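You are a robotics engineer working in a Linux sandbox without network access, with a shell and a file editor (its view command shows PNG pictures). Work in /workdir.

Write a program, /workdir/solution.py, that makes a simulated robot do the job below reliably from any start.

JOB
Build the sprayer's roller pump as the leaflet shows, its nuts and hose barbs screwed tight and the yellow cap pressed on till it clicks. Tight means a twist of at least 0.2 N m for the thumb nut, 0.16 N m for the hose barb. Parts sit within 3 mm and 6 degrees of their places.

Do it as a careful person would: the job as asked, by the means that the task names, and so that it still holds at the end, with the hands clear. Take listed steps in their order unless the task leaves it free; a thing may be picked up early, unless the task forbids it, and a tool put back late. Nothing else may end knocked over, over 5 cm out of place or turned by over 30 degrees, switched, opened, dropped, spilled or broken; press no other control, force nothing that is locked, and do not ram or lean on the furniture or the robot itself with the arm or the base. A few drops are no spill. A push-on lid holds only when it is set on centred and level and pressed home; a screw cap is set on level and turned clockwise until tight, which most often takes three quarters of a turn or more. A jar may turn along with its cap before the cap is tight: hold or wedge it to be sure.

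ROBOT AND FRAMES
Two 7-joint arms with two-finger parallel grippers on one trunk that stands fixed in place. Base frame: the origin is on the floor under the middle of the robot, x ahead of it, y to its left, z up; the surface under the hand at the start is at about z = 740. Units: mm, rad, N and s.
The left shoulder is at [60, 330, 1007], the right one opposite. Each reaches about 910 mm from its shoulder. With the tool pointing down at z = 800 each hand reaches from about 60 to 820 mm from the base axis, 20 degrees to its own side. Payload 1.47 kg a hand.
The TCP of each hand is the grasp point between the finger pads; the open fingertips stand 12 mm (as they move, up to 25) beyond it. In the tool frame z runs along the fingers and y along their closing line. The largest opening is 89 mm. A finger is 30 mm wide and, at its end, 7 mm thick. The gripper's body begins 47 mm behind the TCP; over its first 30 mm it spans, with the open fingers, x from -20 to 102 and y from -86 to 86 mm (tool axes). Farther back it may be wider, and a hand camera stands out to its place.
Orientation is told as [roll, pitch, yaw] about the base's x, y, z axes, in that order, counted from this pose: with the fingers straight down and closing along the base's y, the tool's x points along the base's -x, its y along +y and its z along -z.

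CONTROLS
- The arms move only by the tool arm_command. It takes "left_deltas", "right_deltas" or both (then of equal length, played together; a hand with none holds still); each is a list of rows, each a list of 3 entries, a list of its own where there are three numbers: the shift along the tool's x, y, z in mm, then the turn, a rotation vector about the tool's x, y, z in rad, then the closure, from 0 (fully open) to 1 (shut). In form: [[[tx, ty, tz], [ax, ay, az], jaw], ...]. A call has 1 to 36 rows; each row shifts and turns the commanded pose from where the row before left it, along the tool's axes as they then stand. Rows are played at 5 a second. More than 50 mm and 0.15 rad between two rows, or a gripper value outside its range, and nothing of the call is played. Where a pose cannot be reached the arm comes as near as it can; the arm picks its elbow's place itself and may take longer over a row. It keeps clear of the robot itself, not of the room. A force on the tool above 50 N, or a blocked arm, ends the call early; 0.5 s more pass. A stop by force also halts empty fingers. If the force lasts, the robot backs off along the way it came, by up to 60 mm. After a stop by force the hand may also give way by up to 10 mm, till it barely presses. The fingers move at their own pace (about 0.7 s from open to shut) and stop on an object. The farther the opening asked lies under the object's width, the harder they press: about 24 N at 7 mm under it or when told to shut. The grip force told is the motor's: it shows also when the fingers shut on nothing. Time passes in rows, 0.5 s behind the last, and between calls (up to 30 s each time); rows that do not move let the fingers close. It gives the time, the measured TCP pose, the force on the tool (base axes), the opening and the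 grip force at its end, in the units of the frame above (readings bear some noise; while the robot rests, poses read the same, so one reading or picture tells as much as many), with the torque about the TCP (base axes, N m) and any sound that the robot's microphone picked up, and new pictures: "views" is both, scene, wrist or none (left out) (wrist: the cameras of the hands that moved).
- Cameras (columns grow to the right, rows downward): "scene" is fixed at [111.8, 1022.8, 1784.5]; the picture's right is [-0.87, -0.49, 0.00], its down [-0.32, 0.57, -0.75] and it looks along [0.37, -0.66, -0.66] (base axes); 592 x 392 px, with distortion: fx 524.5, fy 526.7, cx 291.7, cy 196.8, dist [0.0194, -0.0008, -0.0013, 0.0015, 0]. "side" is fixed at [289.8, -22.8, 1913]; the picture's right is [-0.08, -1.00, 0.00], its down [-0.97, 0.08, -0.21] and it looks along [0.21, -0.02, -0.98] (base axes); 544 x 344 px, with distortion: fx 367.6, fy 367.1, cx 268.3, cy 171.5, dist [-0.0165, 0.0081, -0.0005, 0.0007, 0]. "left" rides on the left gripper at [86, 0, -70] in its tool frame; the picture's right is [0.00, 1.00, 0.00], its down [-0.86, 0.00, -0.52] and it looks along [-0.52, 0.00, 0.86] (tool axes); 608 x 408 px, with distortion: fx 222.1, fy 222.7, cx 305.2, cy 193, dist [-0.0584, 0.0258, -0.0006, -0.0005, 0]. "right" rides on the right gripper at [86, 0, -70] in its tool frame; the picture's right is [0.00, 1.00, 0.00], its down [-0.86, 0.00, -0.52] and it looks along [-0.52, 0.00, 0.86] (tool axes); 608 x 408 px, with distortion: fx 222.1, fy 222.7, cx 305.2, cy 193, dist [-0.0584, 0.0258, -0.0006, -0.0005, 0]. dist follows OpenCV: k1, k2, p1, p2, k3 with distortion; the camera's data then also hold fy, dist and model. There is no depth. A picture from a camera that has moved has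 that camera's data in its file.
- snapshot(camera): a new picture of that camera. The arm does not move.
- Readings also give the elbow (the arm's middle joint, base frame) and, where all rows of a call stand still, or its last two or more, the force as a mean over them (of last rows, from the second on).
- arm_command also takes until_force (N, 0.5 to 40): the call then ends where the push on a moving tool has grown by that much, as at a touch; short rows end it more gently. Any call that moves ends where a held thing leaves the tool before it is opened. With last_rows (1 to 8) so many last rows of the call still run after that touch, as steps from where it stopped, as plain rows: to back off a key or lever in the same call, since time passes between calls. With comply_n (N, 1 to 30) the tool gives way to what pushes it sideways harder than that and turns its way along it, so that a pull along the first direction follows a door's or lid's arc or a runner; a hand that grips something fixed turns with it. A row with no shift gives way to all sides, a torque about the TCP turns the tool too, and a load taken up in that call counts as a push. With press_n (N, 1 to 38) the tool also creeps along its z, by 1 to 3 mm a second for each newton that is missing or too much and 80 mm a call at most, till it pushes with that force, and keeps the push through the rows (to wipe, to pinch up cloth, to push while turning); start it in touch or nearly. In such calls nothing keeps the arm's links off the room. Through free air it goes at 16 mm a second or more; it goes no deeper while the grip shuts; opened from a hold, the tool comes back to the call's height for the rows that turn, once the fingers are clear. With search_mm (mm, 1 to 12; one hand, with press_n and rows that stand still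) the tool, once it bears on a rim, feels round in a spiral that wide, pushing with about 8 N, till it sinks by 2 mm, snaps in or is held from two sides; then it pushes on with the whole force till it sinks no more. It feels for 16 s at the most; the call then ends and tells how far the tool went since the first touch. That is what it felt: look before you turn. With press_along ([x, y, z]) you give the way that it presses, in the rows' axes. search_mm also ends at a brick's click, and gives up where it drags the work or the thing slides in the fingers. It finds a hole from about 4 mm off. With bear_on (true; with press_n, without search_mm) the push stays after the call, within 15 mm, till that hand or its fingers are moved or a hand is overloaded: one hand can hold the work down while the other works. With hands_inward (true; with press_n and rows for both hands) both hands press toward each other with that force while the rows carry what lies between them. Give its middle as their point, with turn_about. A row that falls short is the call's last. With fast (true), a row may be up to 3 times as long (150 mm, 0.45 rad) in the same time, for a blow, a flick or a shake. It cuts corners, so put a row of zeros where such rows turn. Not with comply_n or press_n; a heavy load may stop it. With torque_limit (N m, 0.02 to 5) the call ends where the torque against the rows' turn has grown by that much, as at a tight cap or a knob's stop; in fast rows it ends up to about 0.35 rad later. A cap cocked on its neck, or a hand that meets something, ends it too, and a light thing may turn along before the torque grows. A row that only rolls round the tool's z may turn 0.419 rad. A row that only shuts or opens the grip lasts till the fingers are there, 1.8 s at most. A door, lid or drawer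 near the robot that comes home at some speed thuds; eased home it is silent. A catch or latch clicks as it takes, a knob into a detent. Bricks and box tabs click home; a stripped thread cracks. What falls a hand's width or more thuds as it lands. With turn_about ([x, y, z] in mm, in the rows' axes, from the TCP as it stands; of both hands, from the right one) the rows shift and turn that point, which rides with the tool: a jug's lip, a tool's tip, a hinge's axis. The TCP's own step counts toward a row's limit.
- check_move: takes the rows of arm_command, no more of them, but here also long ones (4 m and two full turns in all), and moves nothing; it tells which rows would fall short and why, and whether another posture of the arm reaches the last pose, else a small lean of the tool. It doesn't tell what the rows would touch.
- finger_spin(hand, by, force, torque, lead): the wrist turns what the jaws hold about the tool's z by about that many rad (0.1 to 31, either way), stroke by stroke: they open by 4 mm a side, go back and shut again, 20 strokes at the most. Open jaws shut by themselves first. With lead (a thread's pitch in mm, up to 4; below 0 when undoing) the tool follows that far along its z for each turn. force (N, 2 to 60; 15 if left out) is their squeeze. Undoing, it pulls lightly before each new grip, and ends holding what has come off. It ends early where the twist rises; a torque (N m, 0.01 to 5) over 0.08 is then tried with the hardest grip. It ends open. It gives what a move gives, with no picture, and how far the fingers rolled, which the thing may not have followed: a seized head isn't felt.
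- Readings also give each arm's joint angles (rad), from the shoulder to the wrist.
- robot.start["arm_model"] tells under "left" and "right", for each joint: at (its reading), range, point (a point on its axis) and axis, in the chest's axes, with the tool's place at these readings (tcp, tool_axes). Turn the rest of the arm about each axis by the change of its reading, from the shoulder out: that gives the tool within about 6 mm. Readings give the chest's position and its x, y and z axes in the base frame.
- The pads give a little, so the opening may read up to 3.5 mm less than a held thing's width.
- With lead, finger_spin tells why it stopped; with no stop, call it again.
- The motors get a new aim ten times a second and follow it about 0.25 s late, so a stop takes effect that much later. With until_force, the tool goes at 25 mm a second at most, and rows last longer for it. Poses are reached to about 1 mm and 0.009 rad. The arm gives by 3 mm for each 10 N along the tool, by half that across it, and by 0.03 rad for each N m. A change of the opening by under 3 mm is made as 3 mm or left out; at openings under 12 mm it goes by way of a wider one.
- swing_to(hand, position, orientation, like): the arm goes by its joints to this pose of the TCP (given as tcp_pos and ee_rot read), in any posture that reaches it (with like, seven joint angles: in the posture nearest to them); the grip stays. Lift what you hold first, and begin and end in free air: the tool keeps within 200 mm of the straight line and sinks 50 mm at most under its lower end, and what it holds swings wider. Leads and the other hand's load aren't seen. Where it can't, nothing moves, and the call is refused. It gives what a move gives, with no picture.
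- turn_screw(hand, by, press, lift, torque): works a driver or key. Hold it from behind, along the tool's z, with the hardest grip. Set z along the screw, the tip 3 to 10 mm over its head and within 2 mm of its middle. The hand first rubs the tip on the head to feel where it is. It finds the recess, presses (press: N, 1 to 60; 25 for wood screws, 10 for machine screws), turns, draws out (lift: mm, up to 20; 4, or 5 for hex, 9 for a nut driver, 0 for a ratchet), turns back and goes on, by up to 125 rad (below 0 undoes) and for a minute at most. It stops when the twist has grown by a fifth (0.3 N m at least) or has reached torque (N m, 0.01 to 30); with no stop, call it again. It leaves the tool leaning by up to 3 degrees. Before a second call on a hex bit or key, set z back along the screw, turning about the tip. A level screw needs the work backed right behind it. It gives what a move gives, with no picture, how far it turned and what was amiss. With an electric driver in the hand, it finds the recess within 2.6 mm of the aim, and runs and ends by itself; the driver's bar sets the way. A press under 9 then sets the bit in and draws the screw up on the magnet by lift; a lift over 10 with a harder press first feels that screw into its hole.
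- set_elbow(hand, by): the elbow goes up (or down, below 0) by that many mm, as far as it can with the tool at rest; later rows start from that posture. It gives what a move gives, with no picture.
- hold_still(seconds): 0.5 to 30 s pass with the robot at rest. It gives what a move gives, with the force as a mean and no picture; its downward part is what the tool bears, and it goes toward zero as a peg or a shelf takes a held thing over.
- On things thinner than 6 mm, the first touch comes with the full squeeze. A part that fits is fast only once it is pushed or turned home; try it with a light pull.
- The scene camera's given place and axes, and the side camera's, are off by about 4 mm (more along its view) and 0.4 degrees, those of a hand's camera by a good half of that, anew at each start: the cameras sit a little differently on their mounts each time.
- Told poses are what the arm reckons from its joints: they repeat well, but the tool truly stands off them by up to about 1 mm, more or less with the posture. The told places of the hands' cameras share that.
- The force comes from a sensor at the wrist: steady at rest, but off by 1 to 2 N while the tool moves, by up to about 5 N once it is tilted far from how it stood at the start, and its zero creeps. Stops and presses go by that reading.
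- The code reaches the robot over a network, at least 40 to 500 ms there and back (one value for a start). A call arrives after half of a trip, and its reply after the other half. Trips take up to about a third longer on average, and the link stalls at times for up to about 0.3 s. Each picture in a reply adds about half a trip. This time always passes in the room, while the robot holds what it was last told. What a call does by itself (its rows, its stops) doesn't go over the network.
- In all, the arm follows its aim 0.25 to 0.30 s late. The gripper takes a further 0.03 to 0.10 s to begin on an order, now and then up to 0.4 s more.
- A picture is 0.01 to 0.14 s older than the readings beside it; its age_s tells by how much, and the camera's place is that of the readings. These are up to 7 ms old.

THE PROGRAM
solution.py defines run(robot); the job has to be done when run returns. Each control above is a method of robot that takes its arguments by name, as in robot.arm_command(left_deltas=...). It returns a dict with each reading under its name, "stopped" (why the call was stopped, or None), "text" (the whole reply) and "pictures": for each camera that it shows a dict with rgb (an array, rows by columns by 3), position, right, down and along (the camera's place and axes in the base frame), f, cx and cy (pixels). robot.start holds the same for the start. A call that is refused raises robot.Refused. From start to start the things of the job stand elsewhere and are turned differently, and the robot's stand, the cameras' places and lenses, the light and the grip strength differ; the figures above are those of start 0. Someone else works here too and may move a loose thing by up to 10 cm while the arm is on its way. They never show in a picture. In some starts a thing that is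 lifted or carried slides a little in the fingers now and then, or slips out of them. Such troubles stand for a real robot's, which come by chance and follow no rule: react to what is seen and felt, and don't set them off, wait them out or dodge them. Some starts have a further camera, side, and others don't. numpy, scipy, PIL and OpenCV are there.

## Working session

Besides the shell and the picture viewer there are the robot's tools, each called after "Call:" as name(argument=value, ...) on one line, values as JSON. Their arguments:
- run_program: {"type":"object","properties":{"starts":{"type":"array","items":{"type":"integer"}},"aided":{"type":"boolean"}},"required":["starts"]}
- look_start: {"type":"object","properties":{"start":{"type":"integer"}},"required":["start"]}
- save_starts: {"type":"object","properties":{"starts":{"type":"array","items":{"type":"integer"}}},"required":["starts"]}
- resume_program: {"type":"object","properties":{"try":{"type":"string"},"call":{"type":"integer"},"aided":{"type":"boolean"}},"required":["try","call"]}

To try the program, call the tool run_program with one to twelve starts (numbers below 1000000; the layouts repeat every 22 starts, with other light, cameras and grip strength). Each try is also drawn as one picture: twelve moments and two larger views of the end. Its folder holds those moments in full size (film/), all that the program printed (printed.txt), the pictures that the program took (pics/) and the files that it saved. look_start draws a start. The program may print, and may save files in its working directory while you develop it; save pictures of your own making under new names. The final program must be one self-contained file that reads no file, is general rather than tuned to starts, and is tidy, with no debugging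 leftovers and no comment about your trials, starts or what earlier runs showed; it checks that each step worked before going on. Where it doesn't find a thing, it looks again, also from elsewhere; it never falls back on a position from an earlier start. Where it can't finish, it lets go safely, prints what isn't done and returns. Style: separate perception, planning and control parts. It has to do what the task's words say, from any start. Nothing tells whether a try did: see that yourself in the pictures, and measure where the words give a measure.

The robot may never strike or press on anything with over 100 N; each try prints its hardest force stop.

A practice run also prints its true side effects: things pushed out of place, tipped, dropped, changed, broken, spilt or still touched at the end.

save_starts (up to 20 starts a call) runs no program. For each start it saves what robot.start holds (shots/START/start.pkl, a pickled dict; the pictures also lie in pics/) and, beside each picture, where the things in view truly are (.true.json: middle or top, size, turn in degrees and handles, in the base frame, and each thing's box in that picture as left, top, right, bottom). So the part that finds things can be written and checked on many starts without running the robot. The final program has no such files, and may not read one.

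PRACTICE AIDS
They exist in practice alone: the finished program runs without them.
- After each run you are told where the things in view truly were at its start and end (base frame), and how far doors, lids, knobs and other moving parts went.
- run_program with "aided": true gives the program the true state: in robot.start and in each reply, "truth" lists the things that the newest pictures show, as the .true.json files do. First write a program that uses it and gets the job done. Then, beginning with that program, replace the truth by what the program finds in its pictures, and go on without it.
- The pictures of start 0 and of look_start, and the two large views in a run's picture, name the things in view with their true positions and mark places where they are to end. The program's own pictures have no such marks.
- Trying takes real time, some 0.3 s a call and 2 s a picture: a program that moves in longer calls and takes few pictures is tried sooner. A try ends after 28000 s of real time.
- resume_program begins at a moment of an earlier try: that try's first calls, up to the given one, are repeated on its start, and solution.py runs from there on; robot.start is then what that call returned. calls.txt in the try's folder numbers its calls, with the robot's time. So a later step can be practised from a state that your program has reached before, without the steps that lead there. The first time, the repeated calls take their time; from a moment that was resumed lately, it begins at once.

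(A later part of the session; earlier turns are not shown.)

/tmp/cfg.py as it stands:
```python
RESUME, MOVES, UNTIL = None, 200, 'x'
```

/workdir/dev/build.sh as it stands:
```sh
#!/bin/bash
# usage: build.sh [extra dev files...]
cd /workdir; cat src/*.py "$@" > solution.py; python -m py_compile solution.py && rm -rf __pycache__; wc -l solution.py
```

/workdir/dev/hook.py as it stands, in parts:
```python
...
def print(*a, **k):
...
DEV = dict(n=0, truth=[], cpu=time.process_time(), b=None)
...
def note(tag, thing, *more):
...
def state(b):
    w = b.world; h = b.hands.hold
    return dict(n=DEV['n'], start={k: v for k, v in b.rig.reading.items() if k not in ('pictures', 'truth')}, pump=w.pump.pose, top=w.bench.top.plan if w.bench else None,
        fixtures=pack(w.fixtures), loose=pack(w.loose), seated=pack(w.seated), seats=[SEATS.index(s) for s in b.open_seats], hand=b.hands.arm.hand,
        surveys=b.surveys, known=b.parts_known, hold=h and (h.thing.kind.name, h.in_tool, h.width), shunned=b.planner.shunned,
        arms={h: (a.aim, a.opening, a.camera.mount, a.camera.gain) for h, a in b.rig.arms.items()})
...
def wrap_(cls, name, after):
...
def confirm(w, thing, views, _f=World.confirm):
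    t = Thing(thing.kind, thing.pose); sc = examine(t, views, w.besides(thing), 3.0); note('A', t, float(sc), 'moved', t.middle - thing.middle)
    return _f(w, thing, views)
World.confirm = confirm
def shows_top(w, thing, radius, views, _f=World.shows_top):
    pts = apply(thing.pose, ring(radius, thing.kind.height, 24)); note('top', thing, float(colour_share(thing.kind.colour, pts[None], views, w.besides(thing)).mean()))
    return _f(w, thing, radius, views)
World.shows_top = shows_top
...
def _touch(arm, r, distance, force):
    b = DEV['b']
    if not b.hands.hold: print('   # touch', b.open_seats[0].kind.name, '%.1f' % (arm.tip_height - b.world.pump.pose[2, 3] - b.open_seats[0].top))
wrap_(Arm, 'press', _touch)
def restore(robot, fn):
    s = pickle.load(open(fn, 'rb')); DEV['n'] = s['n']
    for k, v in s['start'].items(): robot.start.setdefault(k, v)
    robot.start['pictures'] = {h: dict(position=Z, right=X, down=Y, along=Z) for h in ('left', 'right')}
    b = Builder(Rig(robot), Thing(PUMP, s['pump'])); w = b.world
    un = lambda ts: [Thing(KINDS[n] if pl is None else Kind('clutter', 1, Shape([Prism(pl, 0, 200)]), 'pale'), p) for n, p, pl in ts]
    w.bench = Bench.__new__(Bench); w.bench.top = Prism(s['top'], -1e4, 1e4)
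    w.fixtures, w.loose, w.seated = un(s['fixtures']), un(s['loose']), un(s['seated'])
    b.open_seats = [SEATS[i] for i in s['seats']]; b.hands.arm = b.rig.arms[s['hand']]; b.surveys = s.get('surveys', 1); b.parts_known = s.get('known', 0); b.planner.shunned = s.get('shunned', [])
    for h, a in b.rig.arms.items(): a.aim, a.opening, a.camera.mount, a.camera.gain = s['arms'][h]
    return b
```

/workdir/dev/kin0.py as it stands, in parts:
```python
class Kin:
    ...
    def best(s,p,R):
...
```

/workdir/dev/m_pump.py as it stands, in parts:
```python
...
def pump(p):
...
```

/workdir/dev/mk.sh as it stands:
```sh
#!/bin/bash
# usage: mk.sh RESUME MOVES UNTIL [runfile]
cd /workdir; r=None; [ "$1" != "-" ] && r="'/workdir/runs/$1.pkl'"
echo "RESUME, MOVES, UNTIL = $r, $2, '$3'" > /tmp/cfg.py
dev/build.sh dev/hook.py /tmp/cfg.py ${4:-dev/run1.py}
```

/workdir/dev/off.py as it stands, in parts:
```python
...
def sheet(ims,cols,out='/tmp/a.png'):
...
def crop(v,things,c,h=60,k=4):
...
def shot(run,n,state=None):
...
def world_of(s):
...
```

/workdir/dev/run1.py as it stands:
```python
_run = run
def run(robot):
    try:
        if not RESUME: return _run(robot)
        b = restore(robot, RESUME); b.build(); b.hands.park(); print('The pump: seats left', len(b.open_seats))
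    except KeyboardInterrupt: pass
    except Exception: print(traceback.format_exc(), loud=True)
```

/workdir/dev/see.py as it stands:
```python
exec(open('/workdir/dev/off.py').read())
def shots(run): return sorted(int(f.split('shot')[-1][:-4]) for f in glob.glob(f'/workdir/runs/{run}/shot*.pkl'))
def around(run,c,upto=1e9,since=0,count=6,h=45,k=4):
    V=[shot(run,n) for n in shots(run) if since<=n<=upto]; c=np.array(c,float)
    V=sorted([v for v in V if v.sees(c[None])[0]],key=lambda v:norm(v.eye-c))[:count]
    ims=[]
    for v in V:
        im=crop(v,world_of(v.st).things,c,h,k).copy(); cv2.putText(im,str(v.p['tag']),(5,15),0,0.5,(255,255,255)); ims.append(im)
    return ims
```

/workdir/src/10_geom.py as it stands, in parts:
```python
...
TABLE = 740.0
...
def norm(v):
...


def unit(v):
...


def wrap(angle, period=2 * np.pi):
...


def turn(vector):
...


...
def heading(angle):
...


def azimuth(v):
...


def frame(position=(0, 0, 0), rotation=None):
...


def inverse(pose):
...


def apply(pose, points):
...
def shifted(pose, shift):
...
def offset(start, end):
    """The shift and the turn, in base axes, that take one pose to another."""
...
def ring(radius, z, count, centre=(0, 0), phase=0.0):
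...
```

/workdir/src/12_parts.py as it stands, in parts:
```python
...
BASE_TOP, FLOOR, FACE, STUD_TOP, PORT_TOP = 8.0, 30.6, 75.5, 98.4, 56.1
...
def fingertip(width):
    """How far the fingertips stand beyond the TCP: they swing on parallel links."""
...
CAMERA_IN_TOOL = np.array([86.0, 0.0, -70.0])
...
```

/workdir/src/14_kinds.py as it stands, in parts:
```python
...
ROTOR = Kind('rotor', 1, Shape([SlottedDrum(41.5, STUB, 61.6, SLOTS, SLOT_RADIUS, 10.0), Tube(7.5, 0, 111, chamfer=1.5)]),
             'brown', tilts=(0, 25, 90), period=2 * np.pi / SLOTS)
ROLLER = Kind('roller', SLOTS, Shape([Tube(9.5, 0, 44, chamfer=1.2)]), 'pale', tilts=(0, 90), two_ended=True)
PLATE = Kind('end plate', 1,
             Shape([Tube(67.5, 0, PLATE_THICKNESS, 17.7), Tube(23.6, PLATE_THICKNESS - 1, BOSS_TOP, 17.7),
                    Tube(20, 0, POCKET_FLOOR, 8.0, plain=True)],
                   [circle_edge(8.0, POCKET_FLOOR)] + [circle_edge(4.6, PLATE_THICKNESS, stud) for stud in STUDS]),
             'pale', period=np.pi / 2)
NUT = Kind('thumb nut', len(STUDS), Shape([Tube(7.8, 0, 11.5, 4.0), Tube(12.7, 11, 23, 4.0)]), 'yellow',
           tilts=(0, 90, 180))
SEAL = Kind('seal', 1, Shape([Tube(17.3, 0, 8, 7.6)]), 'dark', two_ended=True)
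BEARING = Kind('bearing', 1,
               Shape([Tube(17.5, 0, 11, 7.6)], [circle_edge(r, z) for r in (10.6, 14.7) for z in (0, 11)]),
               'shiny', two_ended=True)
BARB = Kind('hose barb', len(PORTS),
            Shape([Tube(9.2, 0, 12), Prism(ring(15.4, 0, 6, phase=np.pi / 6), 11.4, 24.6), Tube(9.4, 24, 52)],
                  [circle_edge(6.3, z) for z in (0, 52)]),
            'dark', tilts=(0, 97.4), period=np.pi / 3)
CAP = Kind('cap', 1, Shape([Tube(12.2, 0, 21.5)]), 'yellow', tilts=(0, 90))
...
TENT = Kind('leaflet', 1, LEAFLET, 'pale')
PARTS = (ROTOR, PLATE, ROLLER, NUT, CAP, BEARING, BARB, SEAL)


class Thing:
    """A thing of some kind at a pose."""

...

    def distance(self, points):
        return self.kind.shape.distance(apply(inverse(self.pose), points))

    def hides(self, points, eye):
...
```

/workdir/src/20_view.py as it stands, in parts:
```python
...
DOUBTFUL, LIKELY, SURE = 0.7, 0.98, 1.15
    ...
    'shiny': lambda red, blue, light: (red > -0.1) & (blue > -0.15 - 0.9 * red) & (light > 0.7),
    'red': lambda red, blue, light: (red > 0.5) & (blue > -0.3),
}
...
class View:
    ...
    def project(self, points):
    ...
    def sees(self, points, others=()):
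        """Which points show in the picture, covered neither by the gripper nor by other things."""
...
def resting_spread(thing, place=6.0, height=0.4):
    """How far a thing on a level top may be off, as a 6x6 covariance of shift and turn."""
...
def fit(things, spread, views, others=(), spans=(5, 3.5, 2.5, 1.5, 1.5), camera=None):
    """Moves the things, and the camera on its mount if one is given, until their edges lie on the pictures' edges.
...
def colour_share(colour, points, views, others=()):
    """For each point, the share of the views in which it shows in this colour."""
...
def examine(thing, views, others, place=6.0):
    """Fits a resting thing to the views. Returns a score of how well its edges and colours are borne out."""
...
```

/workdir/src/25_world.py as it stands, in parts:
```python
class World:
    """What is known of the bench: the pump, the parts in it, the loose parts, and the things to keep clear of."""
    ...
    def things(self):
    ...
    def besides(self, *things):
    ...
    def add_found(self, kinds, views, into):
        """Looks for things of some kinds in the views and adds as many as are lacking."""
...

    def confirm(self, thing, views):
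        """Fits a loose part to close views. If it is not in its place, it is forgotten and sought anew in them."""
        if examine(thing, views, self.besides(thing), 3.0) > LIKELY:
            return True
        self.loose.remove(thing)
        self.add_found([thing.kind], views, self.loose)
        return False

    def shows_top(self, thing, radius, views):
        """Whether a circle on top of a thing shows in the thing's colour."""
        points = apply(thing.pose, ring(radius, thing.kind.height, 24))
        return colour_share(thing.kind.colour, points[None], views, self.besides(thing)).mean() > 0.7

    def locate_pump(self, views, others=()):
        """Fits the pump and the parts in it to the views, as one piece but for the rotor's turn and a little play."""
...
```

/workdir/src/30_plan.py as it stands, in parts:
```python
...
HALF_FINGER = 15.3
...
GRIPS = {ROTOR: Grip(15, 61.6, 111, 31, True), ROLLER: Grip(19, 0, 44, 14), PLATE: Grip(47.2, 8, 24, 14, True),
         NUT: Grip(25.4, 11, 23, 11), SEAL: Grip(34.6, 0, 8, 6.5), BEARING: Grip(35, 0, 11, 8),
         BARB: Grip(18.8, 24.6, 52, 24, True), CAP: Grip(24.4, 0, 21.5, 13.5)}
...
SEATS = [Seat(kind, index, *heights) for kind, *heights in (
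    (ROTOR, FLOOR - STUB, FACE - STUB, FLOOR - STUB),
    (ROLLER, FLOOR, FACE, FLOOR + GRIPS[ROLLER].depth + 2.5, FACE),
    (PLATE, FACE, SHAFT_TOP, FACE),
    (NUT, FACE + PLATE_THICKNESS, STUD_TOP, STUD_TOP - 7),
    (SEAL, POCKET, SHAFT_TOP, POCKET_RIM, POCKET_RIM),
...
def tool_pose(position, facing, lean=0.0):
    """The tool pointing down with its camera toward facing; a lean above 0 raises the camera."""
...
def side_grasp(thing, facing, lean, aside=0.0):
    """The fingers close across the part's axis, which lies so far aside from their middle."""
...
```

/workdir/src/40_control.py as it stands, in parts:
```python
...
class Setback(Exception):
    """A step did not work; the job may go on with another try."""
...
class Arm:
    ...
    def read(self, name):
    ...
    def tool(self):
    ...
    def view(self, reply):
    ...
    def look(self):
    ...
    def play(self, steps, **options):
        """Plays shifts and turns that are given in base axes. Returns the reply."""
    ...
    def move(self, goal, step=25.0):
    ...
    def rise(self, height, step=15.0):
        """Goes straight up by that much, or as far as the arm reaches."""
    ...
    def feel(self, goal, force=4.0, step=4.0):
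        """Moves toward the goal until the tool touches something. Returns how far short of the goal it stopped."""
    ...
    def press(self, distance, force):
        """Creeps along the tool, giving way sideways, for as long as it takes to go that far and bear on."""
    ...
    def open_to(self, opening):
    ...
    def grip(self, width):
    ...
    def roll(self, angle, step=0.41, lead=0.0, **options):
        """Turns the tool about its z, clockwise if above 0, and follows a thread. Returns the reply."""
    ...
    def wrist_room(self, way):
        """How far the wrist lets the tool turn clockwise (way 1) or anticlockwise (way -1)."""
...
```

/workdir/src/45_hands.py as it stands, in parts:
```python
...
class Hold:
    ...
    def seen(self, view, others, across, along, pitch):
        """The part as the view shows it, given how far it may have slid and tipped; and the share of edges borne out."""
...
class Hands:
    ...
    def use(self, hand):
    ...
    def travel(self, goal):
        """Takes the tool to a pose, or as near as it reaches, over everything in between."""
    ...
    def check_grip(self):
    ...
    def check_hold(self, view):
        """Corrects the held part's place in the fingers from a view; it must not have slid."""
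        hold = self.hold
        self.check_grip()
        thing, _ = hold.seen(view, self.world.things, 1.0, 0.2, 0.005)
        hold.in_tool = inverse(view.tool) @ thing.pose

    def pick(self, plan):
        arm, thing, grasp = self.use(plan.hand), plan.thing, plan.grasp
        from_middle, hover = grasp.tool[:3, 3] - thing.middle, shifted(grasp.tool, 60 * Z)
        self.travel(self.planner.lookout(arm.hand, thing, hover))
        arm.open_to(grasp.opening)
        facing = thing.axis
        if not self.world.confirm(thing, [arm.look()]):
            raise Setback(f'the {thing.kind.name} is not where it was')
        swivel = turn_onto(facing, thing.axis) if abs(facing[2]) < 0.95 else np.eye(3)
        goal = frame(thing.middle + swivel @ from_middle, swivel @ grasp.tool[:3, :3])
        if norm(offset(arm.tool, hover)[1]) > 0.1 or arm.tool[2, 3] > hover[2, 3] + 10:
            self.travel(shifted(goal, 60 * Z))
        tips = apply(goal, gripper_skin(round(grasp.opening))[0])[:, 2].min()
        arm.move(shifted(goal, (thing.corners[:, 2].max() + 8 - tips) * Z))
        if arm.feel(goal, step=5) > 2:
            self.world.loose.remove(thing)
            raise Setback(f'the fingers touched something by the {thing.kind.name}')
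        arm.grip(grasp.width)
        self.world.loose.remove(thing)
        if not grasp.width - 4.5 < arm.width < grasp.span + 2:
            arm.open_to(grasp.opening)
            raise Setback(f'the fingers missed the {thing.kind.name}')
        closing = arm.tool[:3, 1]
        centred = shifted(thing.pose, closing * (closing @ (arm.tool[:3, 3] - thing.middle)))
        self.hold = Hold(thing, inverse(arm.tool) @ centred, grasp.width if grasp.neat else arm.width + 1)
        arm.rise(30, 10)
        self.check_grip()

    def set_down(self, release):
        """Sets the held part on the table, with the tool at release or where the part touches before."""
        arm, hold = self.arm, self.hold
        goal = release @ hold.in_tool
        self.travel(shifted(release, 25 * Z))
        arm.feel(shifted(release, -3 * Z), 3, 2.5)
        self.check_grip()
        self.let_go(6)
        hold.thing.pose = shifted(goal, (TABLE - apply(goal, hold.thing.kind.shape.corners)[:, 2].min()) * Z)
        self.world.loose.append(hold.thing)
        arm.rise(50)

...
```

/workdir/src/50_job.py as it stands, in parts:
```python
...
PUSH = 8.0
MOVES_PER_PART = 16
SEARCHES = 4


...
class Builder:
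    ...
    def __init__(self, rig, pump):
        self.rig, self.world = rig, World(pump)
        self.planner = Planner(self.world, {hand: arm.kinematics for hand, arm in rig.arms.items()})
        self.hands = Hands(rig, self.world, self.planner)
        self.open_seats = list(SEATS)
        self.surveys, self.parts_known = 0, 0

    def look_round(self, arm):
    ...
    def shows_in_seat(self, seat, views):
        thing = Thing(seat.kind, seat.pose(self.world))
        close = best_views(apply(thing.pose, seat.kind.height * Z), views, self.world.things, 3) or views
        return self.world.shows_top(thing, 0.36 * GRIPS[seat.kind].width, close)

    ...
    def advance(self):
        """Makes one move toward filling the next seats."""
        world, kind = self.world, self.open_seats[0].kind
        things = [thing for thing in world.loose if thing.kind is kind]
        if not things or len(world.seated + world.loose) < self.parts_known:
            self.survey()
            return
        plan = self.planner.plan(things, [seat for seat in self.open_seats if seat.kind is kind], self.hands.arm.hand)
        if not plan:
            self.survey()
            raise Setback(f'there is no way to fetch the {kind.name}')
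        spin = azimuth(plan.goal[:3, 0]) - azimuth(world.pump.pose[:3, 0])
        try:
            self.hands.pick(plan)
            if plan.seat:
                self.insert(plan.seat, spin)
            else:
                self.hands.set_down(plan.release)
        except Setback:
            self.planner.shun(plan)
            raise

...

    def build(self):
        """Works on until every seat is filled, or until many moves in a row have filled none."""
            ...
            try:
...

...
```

```bash
cd /workdir && python - <<'E'
import re
def sub(f,a,b,n=1):
    s=open(f).read(); assert s.count(a)>=1,(f,a); assert n!=1 or s.count(a)==1,(f,a,s.count(a)); open(f,'w').write(s.replace(a,b))
W='src/25_world.py'; H='src/45_hands.py'; J='src/50_job.py'; V='src/20_view.py'; K='src/14_kinds.py'
sub(W,'''    def confirm(self, thing, views):
        """Fits a loose part to close views. If it is not in its place, it is forgotten and sought anew in them."""
        if examine(thing, views, self.besides(thing), 3.0) > LIKELY:
            return True
        self.loose.remove(thing)
        self.add_found([thing.kind], views, self.loose)
        return False

    def shows_top(self, thing, radius, views):
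        """Whether a circle on top of a thing shows in the thing's colour."""
        points = apply(thing.pose, ring(radius, thing.kind.height, 24))
        return colour_share(thing.kind.colour, points[None], views, self.besides(thing)).mean() > 0.7
''','''    def confirm(self, thing, views):
        """Fits a loose part to close views. Returns whether it is in its place."""
        edges = fit([thing], resting_spread(thing, 3.0), views, self.besides(thing))
        return edges > 0.52 and colour_share('table', apply(thing.pose, thing.kind.spots[0][1])[None], views).mean() < 0.3

    def shows_top(self, thing, views):
        """Whether the end face of a sunken part shows in the views."""
        colour, radius = END_FACES[thing.kind]
        points = apply(thing.pose, ring(radius, thing.kind.height, 24))
        return colour_share(colour, points[None], views, self.besides(thing)).mean() > 0.65
''')
sub(K,'''PARTS = (ROTOR, PLATE, ROLLER, NUT, CAP, BEARING, BARB, SEAL)
''','''PARTS = (ROTOR, PLATE, ROLLER, NUT, CAP, BEARING, BARB, SEAL)

# Parts that sink in are known by a circle of some colour and radius on their end face.
END_FACES = {ROLLER: ('pale', 3.5), SEAL: ('dark', 12.5), BEARING: ('orange', 12.6)}
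''')
sub(K,'''    def distance(self, points):
        return self.kind.shape.distance(apply(inverse(self.pose), points))
''','''    def rest_at(self, pose):
        """Takes a pose, lowered onto the table; of two like ends, the lower one counts as the base."""
        if self.kind.two_ended and pose[2, 2] < 0:
            pose = pose @ frame(self.kind.height * Z, turn(X * np.pi))
        self.pose = shifted(pose, (TABLE - apply(pose, self.kind.shape.corners)[:, 2].min()) * Z)

    def distance(self, points):
        return self.kind.shape.distance(apply(inverse(self.pose), points))
''')
sub(V,'''    'red': lambda''','''    'orange': lambda red, blue, light: red > 0.25,
    'red': lambda''')
sub(H,'''        hold.thing.pose = shifted(goal, (TABLE - apply(goal, hold.thing.kind.shape.corners)[:, 2].min()) * Z)
''','''        hold.thing.rest_at(release @ hold.in_tool)
''')
sub(H,'''        goal = release @ hold.in_tool
''','')
sub(H,'''        """Corrects the held part's place in the fingers from a view; it must not have slid."""
        hold = self.hold
        self.check_grip()
        thing, _ = hold.seen(view, self.world.things, 1.0, 0.2, 0.005)
        hold.in_tool = inverse(view.tool) @ thing.pose
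''','''        """Corrects the held part's place in the fingers from a view. It may have slid down a little, but no more."""
        hold = self.hold
        self.check_grip()
        thing, edges = hold.seen(view, self.world.things, 3.0, 5.0, 0.1)
        middle = apply(hold.in_tool, thing.kind.shape.middle)
        shift, sight = apply(inverse(view.tool), thing.middle) - middle, middle - CAMERA_IN_TOOL
        slide = shift[2] - shift[0] * sight[2] / sight[0]
        pitch = offset(hold.in_tool, inverse(view.tool) @ thing.pose)[1][1]
        if edges < 0.42 or abs(pitch) > 0.16 or abs(slide) > max(4.0, GRIPS[thing.kind].depth / 2):
            raise Setback(f'the {thing.kind.name} has shifted in the fingers')
        if slide > 2:
            hold.in_tool = shifted(hold.in_tool, slide * Z)
        hold.in_tool = inverse(view.tool) @ hold.seen(view, self.world.things, 1.0, 0.2, 0.005)[0].pose
''')
sub(H,'''        if not self.world.confirm(thing, [arm.look()]):
            raise Setback''','''        if not self.world.confirm(thing, [arm.look()]):
            self.world.loose.remove(thing)
            raise Setback''')
sub(J,'''        return self.world.shows_top(thing, 0.36 * GRIPS[seat.kind].width, close)''','''        return self.world.shows_top(thing, close)''')
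sub(J,"SEARCHES = 4\n","")
sub(J,'''        things = [thing for thing in world.loose if thing.kind is kind]
        if not things or''','''        things = [thing for thing in world.loose if thing.kind is kind]
        if kind is PLATE and not self.rollers_settled:
            self.settle_rollers()
            return
        if not things or''')
sub(J,'''        self.surveys, self.parts_known = 0, 0
''','''        self.surveys, self.parts_known, self.rollers_settled = 0, 0, False
''')
sub(J,'''    def build(self):''','''    def settle_rollers(self):
        """Turns the rotor to and fro, so that the bore's narrow side pushes each roller to the bottom of its slot."""
        world, hands = self.world, self.hands
        rotor, width = world.seated[0], GRIPS[ROTOR].width
        arm = hands.use(min(self.rig.arms, key=lambda hand: norm(rotor.middle - self.planner.arms[hand].shoulder)))
        hands.travel(tool_pose(apply(rotor.pose, (ROTOR.height + 50) * Z), azimuth(arm.tool[:3, 0])))
        arm.open_to(width + 14)
        arm.roll(-arm.wrist_room(-1))
        world.locate_pump([arm.look()])
        if arm.feel(side_grasp(rotor, azimuth(arm.aim[:3, 0]), 0).tool, step=5) > 2:
            raise Setback('the fingers touched something by the shaft')
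        arm.grip(width)
        room_before = arm.wrist_room(1)
        arm.roll(1.25 * np.pi, 0.15, torque_limit=0.15)
        askew = wrap(azimuth(rotor.pose[:3, 0]) - azimuth(world.pump.pose[:3, 0]), ROTOR.period)
        arm.roll(arm.wrist_room(1) - room_before + askew, 0.15)
        arm.open_to(width + 14)
        arm.rise(55)
        if world.locate_pump([arm.look()]) < 0.25:
            raise Setback('the rotor does not show where it should')
        self.rollers_settled = True

    def build(self):''')
D='dev/hook.py'
sub(D,'''    t = Thing(thing.kind, thing.pose); sc = examine(t, views, w.besides(thing), 3.0); note('A', t, float(sc), 'moved', t.middle - thing.middle)''','''    t = Thing(thing.kind, thing.pose); sc = fit([t], resting_spread(t, 3.0), views, w.besides(thing)); note(f"A {DEV['n']}", t, float(sc), 'moved', t.middle - thing.middle)''')
sub(D,'''def shows_top(w, thing, radius, views, _f=World.shows_top):
    pts = apply(thing.pose, ring(radius, thing.kind.height, 24)); note('top', thing, float(colour_share(thing.kind.colour, pts[None], views, w.besides(thing)).mean()))
    return _f(w, thing, radius, views)''','''def shows_top(w, thing, views, _f=World.shows_top):
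    c, radius = END_FACES[thing.kind]
    pts = apply(thing.pose, ring(radius, thing.kind.height, 24)); note('top', thing, float(colour_share(c, pts[None], views, w.besides(thing)).mean()))
    return _f(w, thing, views)''')
sub(D,"known=b.parts_known,","known=b.parts_known, settled=b.rollers_settled,")
sub(D,"b.planner.shunned = s.get('shunned', [])","b.planner.shunned = s.get('shunned', []); b.rollers_settled = s.get('settled', False)")
sub(D,'''    if not b.hands.hold: print(''','''    if not b.hands.hold and force == PUSH: print(''')
E
cat >> dev/hook.py <<'E'
def _rollers(b, r):
    ro = [t for t in DEV['truth'] if t['name'] == 'slotted rotor']
    if ro: c = np.array(ro[0]['centre']); print('   # settled', ro[0]['yaw'], sorted((int(round(np.degrees(azimuth(np.array(t['centre']) - c)) / 45)) % 8, round(float(norm((np.array(t['centre']) - c)[:2])), 1)) for t in DEV['truth'] if t['name'] == 'pump roller'))
wrap_(Builder, 'settle_rollers', _rollers)
E
grep -n "== state" runs/018_start33/log.txt | sed -n 18,22p; dev/mk.sh 018_start33/state$(grep "== state" runs/018_start33/log.txt | grep "end plate" | head -1 | awk '{print $3}') 200 x
```

```text
366:== state 430 next roller 13
393:== state 452 next roller 12
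410:== state 467 next roller 12
417:== state 471 next roller 12
442:== state 514 next roller 12
2079 solution.py
```

```bash
cd /workdir && grep "== state" runs/018_start33/log.txt | grep "end plate" | head -1
```

```text
== state 574 next end plate 10
```

Call:
resume_program(try="018_start33", call=574, aided=true)

```text
start 33: the program ran to its end; ended at 2247 s after 653 calls; force stops 0; side effects: none; picture: runs/019_start33/film.png
truly, at the start (base frame, mm): slotted rotor middle [408.0, 56.0, 795.0], turned 170.0 degrees; pump roller middle [381.0, -137.0, 762.0], turned 93.0 degrees; pump roller middle [651.0, -213.0, 762.0], turned 156.0 degrees; pump roller middle [756.0, 26.0, 762.0], turned -62.0 degrees; pump roller middle [624.0, -68.0, 762.0], turned 100.0 degrees; pump roller middle [628.0, -286.0, 762.0], turned -92.0 degrees; pump roller middle [746.0, -16.0, 762.0], turned -46.0 degrees; pump roller middle [736.0, -86.0, 762.0], turned -170.0 degrees; pump roller middle [665.0, -122.0, 762.0], turned 178.0 degrees; end plate middle [599.0, 473.0, 752.0], turned -96.0 degrees; shaft seal middle [675.0, 302.0, 744.0], turned -88.0 degrees; pump bearing middle [843.0, 400.0, 745.0], turned -132.0 degrees; thumb nut middle [734.0, 219.0, 751.0], turned 160.0 degrees; thumb nut middle [392.0, -200.0, 751.0], turned 133.0 degrees; thumb nut middle [449.0, -220.0, 751.0], turned 133.0 degrees; thumb nut middle [779.0, -237.0, 751.0], turned -2.0 degrees
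truly, at the end (base frame, mm): slotted rotor middle [600.0, 100.0, 808.0], turned 176.0 degrees; pump roller middle [577.0, 127.0, 792.0], turned 38.0 degrees; pump roller middle [572.0, 76.0, 792.0], turned -176.0 degrees; pump roller middle [603.0, 134.0, 792.0], turned -111.0 degrees; pump roller middle [626.0, 121.0, 792.0], turned 146.0 degrees; pump roller middle [563.0, 103.0, 792.0], turned -74.0 degrees; pump roller middle [633.0, 97.0, 792.0], turned -24.0 degrees; pump roller middle [622.0, 74.0, 792.0], turned 139.0 degrees; pump roller middle [597.0, 64.0, 792.0], turned -123.0 degrees; end plate middle [601.0, 100.0, 827.0], turned -90.0 degrees; shaft seal middle [600.0, 100.0, 827.0], turned -86.0 degrees; pump bearing middle [600.0, 100.0, 836.0], turned -94.0 degrees; thumb nut middle [559.0, 141.0, 834.0], turned -173.0 degrees; thumb nut middle [641.0, 59.0, 834.0], turned 157.0 degrees; thumb nut middle [641.0, 141.0, 834.0], turned 174.0 degrees; thumb nut middle [559.0, 59.0, 834.0], turned 25.0 degrees
962 Setback: the fingers missed the bearing.
1227 The pump: seats left 0
```

```bash
cd /workdir && head -22 runs/019_start33/log.txt | cut -c1-210; grep -E "# (held|top|touch|A|plan)|Setback|heard" runs/019_start33/log.txt | sed 's/  */ /g' | cut -c1-170 | tail -42; grep -B12 "Setback" runs/019_start33/log.txt | cut -c1-200
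```

```text
== state 574 next end plate 10
575 l arm_c 4  t1062 [632.  100.8 919.7] F [-0.4 -1.  -0.5] w 0.0 g 21.7 tw -0.01  
576 l swing   t1063 [599.8  99.8 919.5] F [-1.  -1.3 -0.4] w 0.0 g 22.1 tw -0.01  
577 l arm_c 2  t1064 [600.3  99.5 913.6] F [-0.5 -1.1 -0.5] w 0.0 g 21.7 tw -0.02  
578 l arm_c 1  t1066 [600.2  99.5 913.4] F [-0.6 -1.1 -0.5] w 28.8 g 0.0 tw -0.01  
579 l arm_c 7  t1068 [600.1  99.  913.8] F [-0.5 -0.7 -0.3] w 28.8 g 0.2 tw -0.01  
   # pump pump body(599.9,99.1,740.1 y0.3) 0.80 rotor(599.9,99.3,752.8 y1.4)
581 l arm_c 13 {'until_force': 4.0} t1071 [599.9  99.8 858.4] F [-0.7 -1.1 -0.5] w 28.8 g 0.1 tw -0.01  
582 l arm_c 1  t1072 [599.9  99.8 858.4] F [-0.4 -0.6 -0.3] w 14.8 g 17.8 tw -0.01  
583 l arm_c 27 {'torque_limit': 0.15} t1079 [599.5  99.6 858.3] F [-0.5 -1.3 -0.6] w 14.8 g 17.8 tw -0.01  
584 l arm_c 25  t1085 [599.6  99.4 858.2] F [-0.7 -1.  -0.5] w 14.8 g 17.4 tw -0.02  
585 l arm_c 1  t1087 [600.2 100.5 858.1] F [-0.7 -1.1 -0.6] w 29.7 g 0.0 tw -0.01  
586 l arm_c 5  t1088 [600.3 101.4 914. ] F [-0.8 -1.1 -0.6] w 29.7 g 0.0 tw -0.02  
   # pump pump body(600.0,99.9,740.1 y0.2) 0.78 rotor(599.9,100.2,752.8 y-2.9)
   # settled 175.0 [(0, 33.1), (1, 34.1), (2, 35.1), (3, 36.2), (4, 37.2), (5, 36.2), (6, 35.1), (7, 34.1)]
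== state 587 next end plate 10
   # plan left end plate(598.5,473.0,739.9 y-6.2) lean 0 face 15 open 61/47 cost 0.9 -> 0
588 l swing   t1093 [598.3 473.4 884.7] F [-0.9 -1.2 -0.4] w 29.7 g 0.0 tw -0.02  
589 l arm_c 4  t1094 [598.7 473.  832.6] F [-0.9 -1.4 -0.3] w 29.7 g 0.0 tw -0.01  
590 l arm_c 1  t1095 [598.7 472.9 832.7] F [-0.7 -1.1 -0.4] w 61.3 g 0.0 tw -0.01  
   # A 591 end plate(599.0,473.0,740.2 y-6.0) 0.81 moved [0.44 0.06 0.2 ] err [-0.07  0.03  0.15] tilt 0 yaw -96.0
592 l arm_c 3  t1097 [598.6 473.1 792.8] F [-0.8 -1.2 -0.3] w 61.6 g 0.0 tw -0.01  
 # touch thumb nut -0.1
 # plan left seal(675.6,302.1,740.4) lean 0 face -0 open 49/35 cost 1.4 -> 0
 # A 934 seal(675.2,302.1,740.3) 0.92 moved [-0.36 -0.01 -0.05] err [0.19 0.12 0.31] tilt 0 yaw -88.0
 # held 941 seal | [0.24 0.02 0.04] [0. 0. 0.] 0.51 | [-3.55 0.08 3.99] [ 0. -1.5 0. ] 0.78 true [0.91 0.45 0.61] tilt 0
 # held 943 seal | [0.04 0.02 0.03] [0. 0. 0.] 0.53 | [-3.68 0.08 3.9 ] [ 0. -1.9 0. ] 0.74 true [-0.08 -0.37 0.17] tilt 0
 # top seal(600.3,99.9,823.0) 0.89 err [ 0.26 -0.09 -0.01] tilt 0 yaw -86.0
 # touch seal -0.2
 # plan left bearing(842.3,401.3,740.3) lean 33 face -30 open 49/35 cost 7.0 -> [668.72 324.78 770.38]
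 # A 958 bearing(842.7,400.3,740.1) 0.90 moved [ 0.34 -0.95 -0.2 ] err [-0.35 0.33 0.57] tilt 0 yaw -132.0
Setback: the fingers missed the bearing.
 # plan left bearing(871.7,446.9,739.8) lean 33 face 15 open 49/35 cost 7.0 -> [668.71 490.22 770.37]
 # A 1011 bearing(872.5,446.0,739.6) 0.92 moved [ 0.8 -0.96 -0.2 ] err [-0.54 -0.05 0.13] tilt 0 yaw -138.0
 # plan left bearing(669.9,494.5,740.0) lean 0 face 15 open 49/35 cost 1.5 -> 0
 # A 1025 bearing(670.2,495.2,739.8) 0.84 moved [ 0.35 0.69 -0.22] err [-0.77 0.23 0.33] tilt 0 yaw -78.0
 # held 1032 beari | [-0.2 0.1 0.04] [ 0. 0. -0.] 0.88 | [-1.05 0.11 0.9 ] [-0. -0.4 -0. ] 0.94 true [ 0.26 1.91 -0.78] tilt 0
 # held 1034 beari | [-0.05 0.04 0.04] [ 0. 0. -0.] 0.90 | [-0.76 0.04 0.77] [ 0. -0.5 0. ] 0.93 true [ 0.92 -0.49 -0.21] tilt 0
 # top bearing(600.3,100.0,831.2) 0.85 err [-0.74 -0.01 0.69] tilt 0 yaw -94.0
 # touch bearing -0.1
 # plan right hose barb(669.7,-270.5,756.9 tilt 98) lean 0 face -27 open 33/19 cost 5.2 -> [ 675.36 -361.26 770.66]
 # A 1048 hose barb(668.1,-270.4,756.9 tilt 98) 0.70 moved [-1.47 0.42 0.06]
 # plan right hose barb(662.0,-320.7,756.8 tilt 98) lean -34 face -72 open 33/19 cost 7.0 -> [ 668.84 -323.87 787.67]
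 # A 1063 hose barb(662.1,-320.3,756.9 tilt 99) 0.66 moved [0.38 0.5 0.01]
 # plan right hose barb(670.1,-347.1,740.0 y-27.1) lean 0 face -0 open 33/19 cost 0.9 -> 1
 # A 1078 hose barb(669.8,-349.8,740.0 y-27.3) 0.76 moved [-0.24 -2.78 0. ]
 # held 1085 hose | [-0.35 0.04 0.03] [ 0. -0. 0.] 0.55 | [-0.89 0.01 1.09] [-0. 2.7 0.1] 0.74
 # held 1087 hose | [-0.05 0.02 0.03] [0. 0. 0.] 0.57 | [-1.19 -0. 1.45] [-0.1 2.3 0.2] 0.69
 # touch hose barb 1.0
 # plan left hose barb(715.5,128.6,755.2 tilt 94) lean 0 face -18 open 69/52 cost 8.4 -> [431.45 70.72 773.89]
 # A 1128 hose barb(715.5,127.8,754.4 tilt 93) 0.55 moved [-0.2 -0.79 -0.07]
 # plan left hose barb(444.8,91.9,755.0 tilt 94) lean -30 face -138 open 33/19 cost 6.6 -> [431.09 93.27 788.08]
 # A 1141 hose barb(444.7,91.8,755.5 tilt 95) 0.57 moved [-0.02 -0.19 0.06]
 # plan left hose barb(424.4,73.0,740.1 y11.5) lean 0 face -30 open 33/19 cost 0.8 -> 0
 # A 1156 hose barb(423.5,70.4,739.9 y11.7) 0.61 moved [-0.89 -2.58 -0.13]
 # held 1164 hose | [-0.1 0.07 0.04] [ 0. -0. -0.2] 0.62 | [-0.77 0.13 1.09] [ 0.1 2.1 -0.3] 0.74
 # held 1166 hose | [-0. 0.05 0.03] [0. 0. 0.1] 0.55 | [-0.9 0.11 1.24] [ 0. 2.1 -0.1] 0.65
 # touch hose barb 1.2
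 # plan left cap(416.7,184.2,739.7) lean 0 face -45 open 38/24 cost 1.2 -> 0
 # A 1206 cap(417.2,185.0,739.6) 0.70 moved [ 0.51 0.87 -0.07]
 # held 1213 cap | [-0.99 0.05 -0.03] [-0. 0. -0.] 0.44 | [-5.07 0.08 5.59] [-0. 2.7 0. ] 0.76
 # held 1215 cap | [-0.12 0.04 -0. ] [-0. 0. -0.] 0.36 | [-3.39 0.05 5.3 ] [-0. -1.6 -0. ] 0.64
 # touch cap 2.4
1224 l arm_c 5 {'press_n': 18, 'comply_n': 1.5} t2241 [600.2 100.1 893.3] F [-1.5 -0.6 16.5] w 0.0 g 21.1 tw -0.04 {'heard': 'snap'} 
== state 952 next bearing 4
   # plan left bearing(842.3,401.3,740.3) lean 33 face -30 open 49/35 cost 7.0 -> [668.72 324.78 770.38]
953 l arm_c 4  t1781 [599.8 100.4 965.9] F [-0.6 -1.2 -0.1] w 18.8 g 0.1 tw -0.03  cpu1.6
954 l swing   t1783 [613.1 234.4 965. ] F [-1.9 -1.7 -0.1] w 18.8 g 0.1 tw -0.00  
955 l swing   t1785 [837.2 403.5 969.1] F [-3.7 -2.3 -0.8] w 18.8 g 0.0 tw 0.01  
956 l arm_c 7  t1787 [838.1 403.9 829.9] F [-3.3 -2.1 -0.2] w 18.8 g 0.1 tw -0.00  
957 l arm_c 1  t1788 [838.2 403.8 830.4] F [-3.4 -2.2  0. ] w 48.7 g 0.1 tw -0.00  
   # A 958 bearing(842.7,400.3,740.1) 0.90 moved [ 0.34 -0.95 -0.2 ] err [-0.35  0.33  0.57] tilt 0 yaw -132.0
959 l arm_c 3  t1790 [838.6 402.8 787.3] F [-3.3 -2.3 -0.1] w 48.7 g 0.0 tw -0.00  
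960 l arm_c 5 {'until_force': 4.0} t1791 [838.5 402.9 770.7] F [-3.3 -2.3  0.1] w 48.7 g 0.1 tw -0.00  
961 l arm_c 1  t1793 [838.5 402.9 770.7] F [-3.3 -2.2  0. ] w 26.9 g 0.0 tw -0.00  
962 l arm_c 1  t1794 [838.5 402.9 770.7] F [-3.4 -2.2  0. ] w 48.7 g 0.0 tw 0.00  
Setback: the fingers missed the bearing.
```

View /workdir/runs/019_start33/film.png

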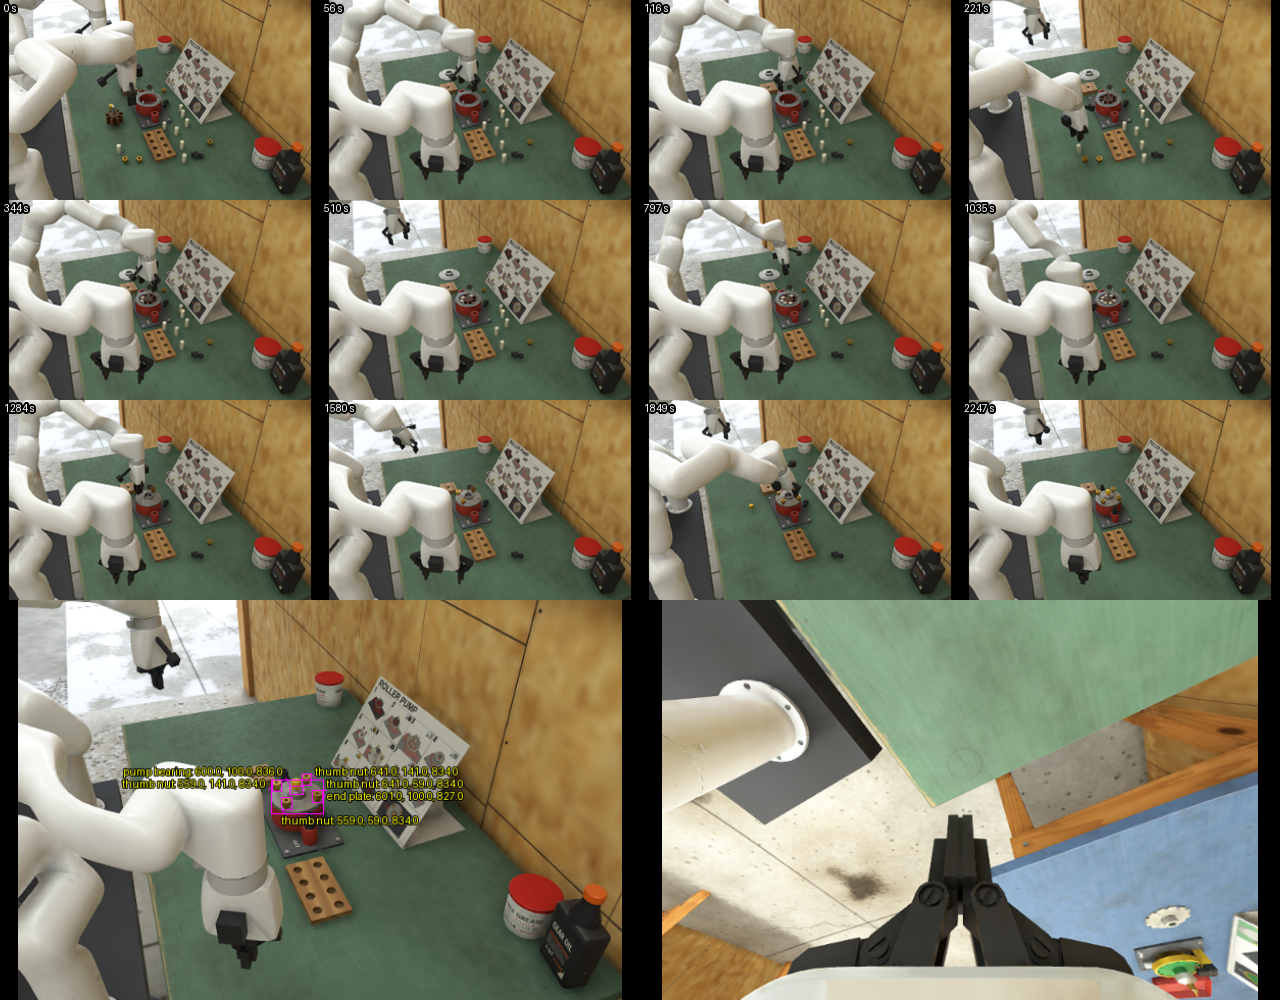

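```bash
cd /workdir && cat > /tmp/s.py <<'E'
exec(open('/workdir/dev/see.py').read())
import re
ims=[]
for run in ('018_start22','018_start33'):
  L=open(f'/workdir/runs/{run}/log.txt').read().split('\n'); last=0
  for i,l in enumerate(L):
    m=re.match(r'(\d+) ',l)
    if m: last=int(m[1])
    if l.startswith('   # top roller') and 'arm_c' in L[i-1]:
      v=shot(run,last+1); w=world_of(v.st); xy=[float(a) for a in re.search(r'\((.*?)\)',l)[1].split(',')]
      t=Thing(ROLLER,frame(xy)); ro=w.seated[0]
      tr=min([x for x in v.p['truth'] if x['name']=='pump roller'],key=lambda x:norm(t.middle-x['centre']))
      trr=[x for x in v.p['truth'] if x['name']=='slotted rotor'][0]
      w.locate_pump([v])
      out=unit((t.pose[:3,3]-ro.pose[:3,3])*[1,1,0]); best=[]
      for d in (0,2.5):
        u=Thing(ROLLER,shifted(t.pose,d*out))
        S=resting_spread(u,0.6,0.3); S[:3,:3]+=2.0**2*np.outer(out,out)
        e=fit([u],S,[v],w.things,spans=(2.5,1.5,1.5)); best.append((round(e,2),round(float(norm((u.middle-ro.middle)[:2])),1)))
      print(run,last+1,best,'true %.1f'%norm((np.array(tr['centre'])-trr['centre'])[:2]))
      ims.append(crop(v,[u],u.middle+22*Z,30,4))
sheet(ims,7)
E
python /tmp/s.py
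```

```text
018_start22 176 [(0.64, 33.3), (0.78, 33.7)] true 33.0
018_start22 200 [(0.83, 33.8), (0.89, 33.9)] true 33.9
018_start22 223 [(0.62, 34.3), (0.69, 35.5)] true 35.0
018_start22 247 [(0.76, 34.3), (0.71, 34.6)] true 33.2
018_start22 318 [(0.0, 33.9), (1.0, 37.0)] true 38.0
018_start22 664 [(1.0, 32.7), (0.34, 35.5)] true 34.0
018_start22 750 [(0.69, 34.3), (0.63, 34.9)] true 34.0
018_start33 126 [(0.82, 33.7), (0.82, 33.9)] true 33.2
018_start33 149 [(0.62, 34.7), (0.66, 36.8)] true 36.0
018_start33 220 [(0.65, 33.8), (0.78, 34.3)] true 33.9
018_start33 292 [(0.53, 34.4), (0.54, 36.2)] true 35.4
018_start33 362 [(0.0, 33.4), (0.0, 35.9)] true 35.0
018_start33 448 [(0.75, 32.6), (0.42, 34.6)] true 33.0
018_start33 532 [(0.87, 33.4), (0.93, 33.6)] true 32.6
018_start33 570 [(0.91, 33.6), (0.87, 33.8)] true 34.0
```

View /tmp/a.png

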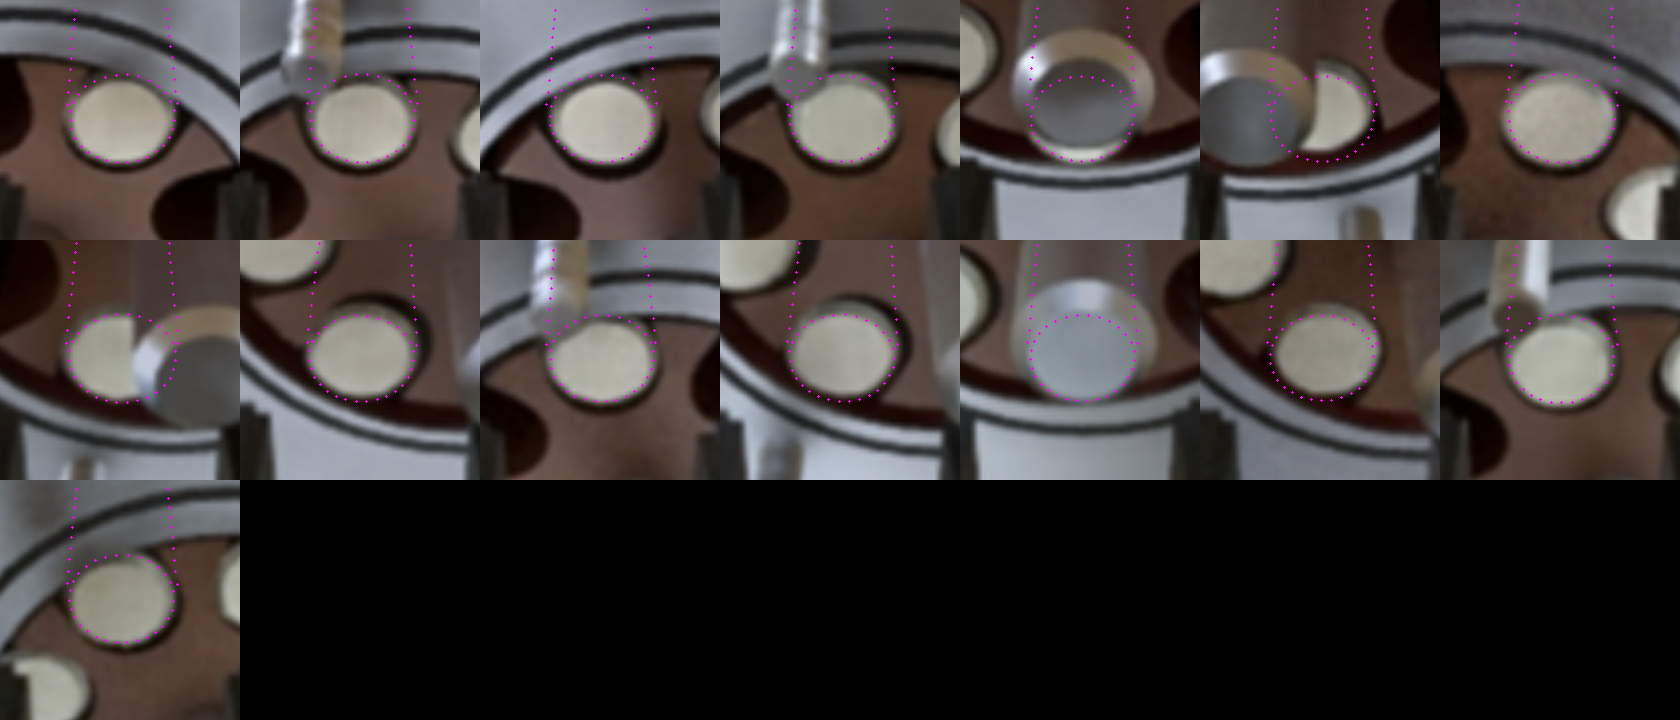

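```bash
cd /workdir && cat > /tmp/s.py <<'E'
exec(open('/workdir/dev/see.py').read())
import re
def bright_disc(centre, radius, view, others, within=4.0):
    steps = np.arange(-within, within + 0.1, 0.25)
    centres = centre + np.array([(x, y, 0) for x in steps for y in steps])
    spokes = ring(1, 0, 36)
    spokes = spokes[view.sees(centre + (radius+1) * spokes + 2*Z, others)]
    inner, outer = (cv2.remap(view.image[..., 1], view.project(centres[:, None] + r * spokes).astype(np.float32), None, cv2.INTER_LINEAR) for r in (radius - 0.6, radius + 0.6))
    return centres[(inner - outer).mean(axis=1).argmax()], len(spokes),(inner - outer).mean(axis=1).max()
for run in ('018_start22','018_start33'):
  L=open(f'/workdir/runs/{run}/log.txt').read().split('\n'); last=0
  for i,l in enumerate(L):
    m=re.match(r'(\d+) ',l)
    if m: last=int(m[1])
    if l.startswith('   # top roller') and 'arm_c' in L[i-1]:
      v=shot(run,last+1); w=world_of(v.st); xy=[float(a) for a in re.search(r'\((.*?)\)',l)[1].split(',')]
      t=Thing(ROLLER,frame(xy)); ro=w.seated[0]
      tr=min([x for x in v.p['truth'] if x['name']=='pump roller'],key=lambda x:norm(t.middle-x['centre']))
      trr=[x for x in v.p['truth'] if x['name']=='slotted rotor'][0]
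      w.locate_pump([v]); out=[]
      for rad in (7.8,8.1,8.4,8.7):
        try: c,n,s=bright_disc(apply(t.pose,44*Z),rad,v,w.things); out.append('%.1f(%d)'%(norm((c-ro.middle)[:2]),s))
        except Exception as e: n=0
      print(run,last+1,out,n,'true %.1f'%norm((np.array(tr['centre'])-trr['centre'])[:2]))
run='019_start33'; v=shot(run,587); w=world_of(v.st); w.locate_pump([v]); ro=w.seated[0]
for s in SEATS[1:9]:
    try: c,n,q=bright_disc(apply(s.pose(w),44*Z),8.2,v,w.things[:2]); print(s.index,'%.1f'%norm((c-ro.middle)[:2]),n,q)
    except Exception as e: print(s.index,'hidden')
E
python /tmp/s.py
```

```text
018_start22 176 ['33.2(66)', '33.4(75)', '33.4(73)', '33.4(62)'] 36 true 33.0
018_start22 200 ['33.1(68)', '33.3(74)', '33.3(70)', '33.4(59)'] 35 true 33.9
018_start22 223 ['34.9(75)', '34.7(84)', '34.7(82)', '34.7(71)'] 36 true 35.0
018_start22 247 ['33.4(57)', '33.6(64)', '33.8(65)', '34.1(63)'] 33 true 33.2
018_start22 318 ['37.4(75)', '37.2(80)', '36.9(80)', '36.7(79)'] 11 true 38.0
018_start22 664 ['33.6(71)', '33.2(70)', '33.3(66)', '32.5(61)'] 22 true 34.0
018_start22 750 ['33.6(41)', '33.8(47)', '34.4(52)', '34.6(56)'] 36 true 34.0
018_start33 126 ['33.6(64)', '33.4(69)', '33.4(69)', '33.1(65)'] 22 true 33.2
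018_start33 149 ['36.1(54)', '36.1(61)', '36.1(64)', '35.8(60)'] 36 true 36.0
018_start33 220 ['33.6(58)', '33.8(64)', '33.8(63)', '34.0(58)'] 35 true 33.9
018_start33 292 ['35.1(52)', '35.1(59)', '35.2(60)', '35.2(56)'] 36 true 35.4
018_start33 362 [] 0 true 35.0
018_start33 448 ['33.5(47)', '33.3(53)', '32.8(56)', '32.3(57)'] 36 true 33.0
018_start33 532 ['32.7(60)', '32.8(66)', '33.0(64)', '33.3(60)'] 34 true 32.6
018_start33 570 ['33.4(49)', '33.4(55)', '33.4(57)', '33.7(56)'] 36 true 34.0
0 33.5 36 55.406498
1 33.7 36 52.881702
2 34.7 36 65.72079
3 37.0 36 63.31224
4 36.6 36 52.5916
5 35.9 28 51.915966
6 34.2 18 47.71913
7 33.4 36 47.924507
```

```bash
cd /workdir && cat > dev/x6.py <<'E'
def radii(b):
    arm = b.hands.arm; arm.look(); T = DEV['truth']
    c = np.array([t for t in T if t['name'] == 'slotted rotor'][0]['centre'])
    builtins.print([t['yaw'] for t in T if t['name'] == 'slotted rotor'], sorted((int(round(np.degrees(azimuth(np.array(t['centre']) - c)) / 45)) % 8, round(float(norm((np.array(t['centre']) - c)[:2])), 1)) for t in T if t['name'] == 'pump roller'))
def run(robot):
    b = restore(robot, RESUME); DEV['b'] = b; w = b.world; arm = b.hands.arm; ro = w.seated[0]
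    try:
      for idx, lean, force in ((4, 0, 5), (3, 0.2, 5), (5, 0.2, 2.5), (4, 0.2, 8)):
        out = heading(azimuth(ro.pose[:3, 0]) * 0 + np.radians(-3) + idx * np.pi / 4)
        edge = np.append(ro.pose[:2, 3] + (36.5 if lean else 35) * out[:2], 740 + FLOOR + 44)
        tool = tool_pose((0, 0, 0), azimuth(out) + np.pi / 2, lean)
        tool[:3, 3] = edge - tool[:3, :3] @ [-HALF_FINGER * (lean > 0), 0, fingertip(0)]
        b.hands.travel(shifted(tool, 70 * Z)); arm.open_to(0)
        arm.move(shifted(tool, 4 * Z))
        arm.press(6, force)
        arm.play([(-0.5 * out, np.zeros(3))] * 10, press_n=force)
        arm.rise(70); radii(b)
    except Exception: builtins.print(traceback.format_exc())
E
dev/mk.sh 019_start33/state587 200 x dev/x6.py
```

```text
2090 solution.py
```

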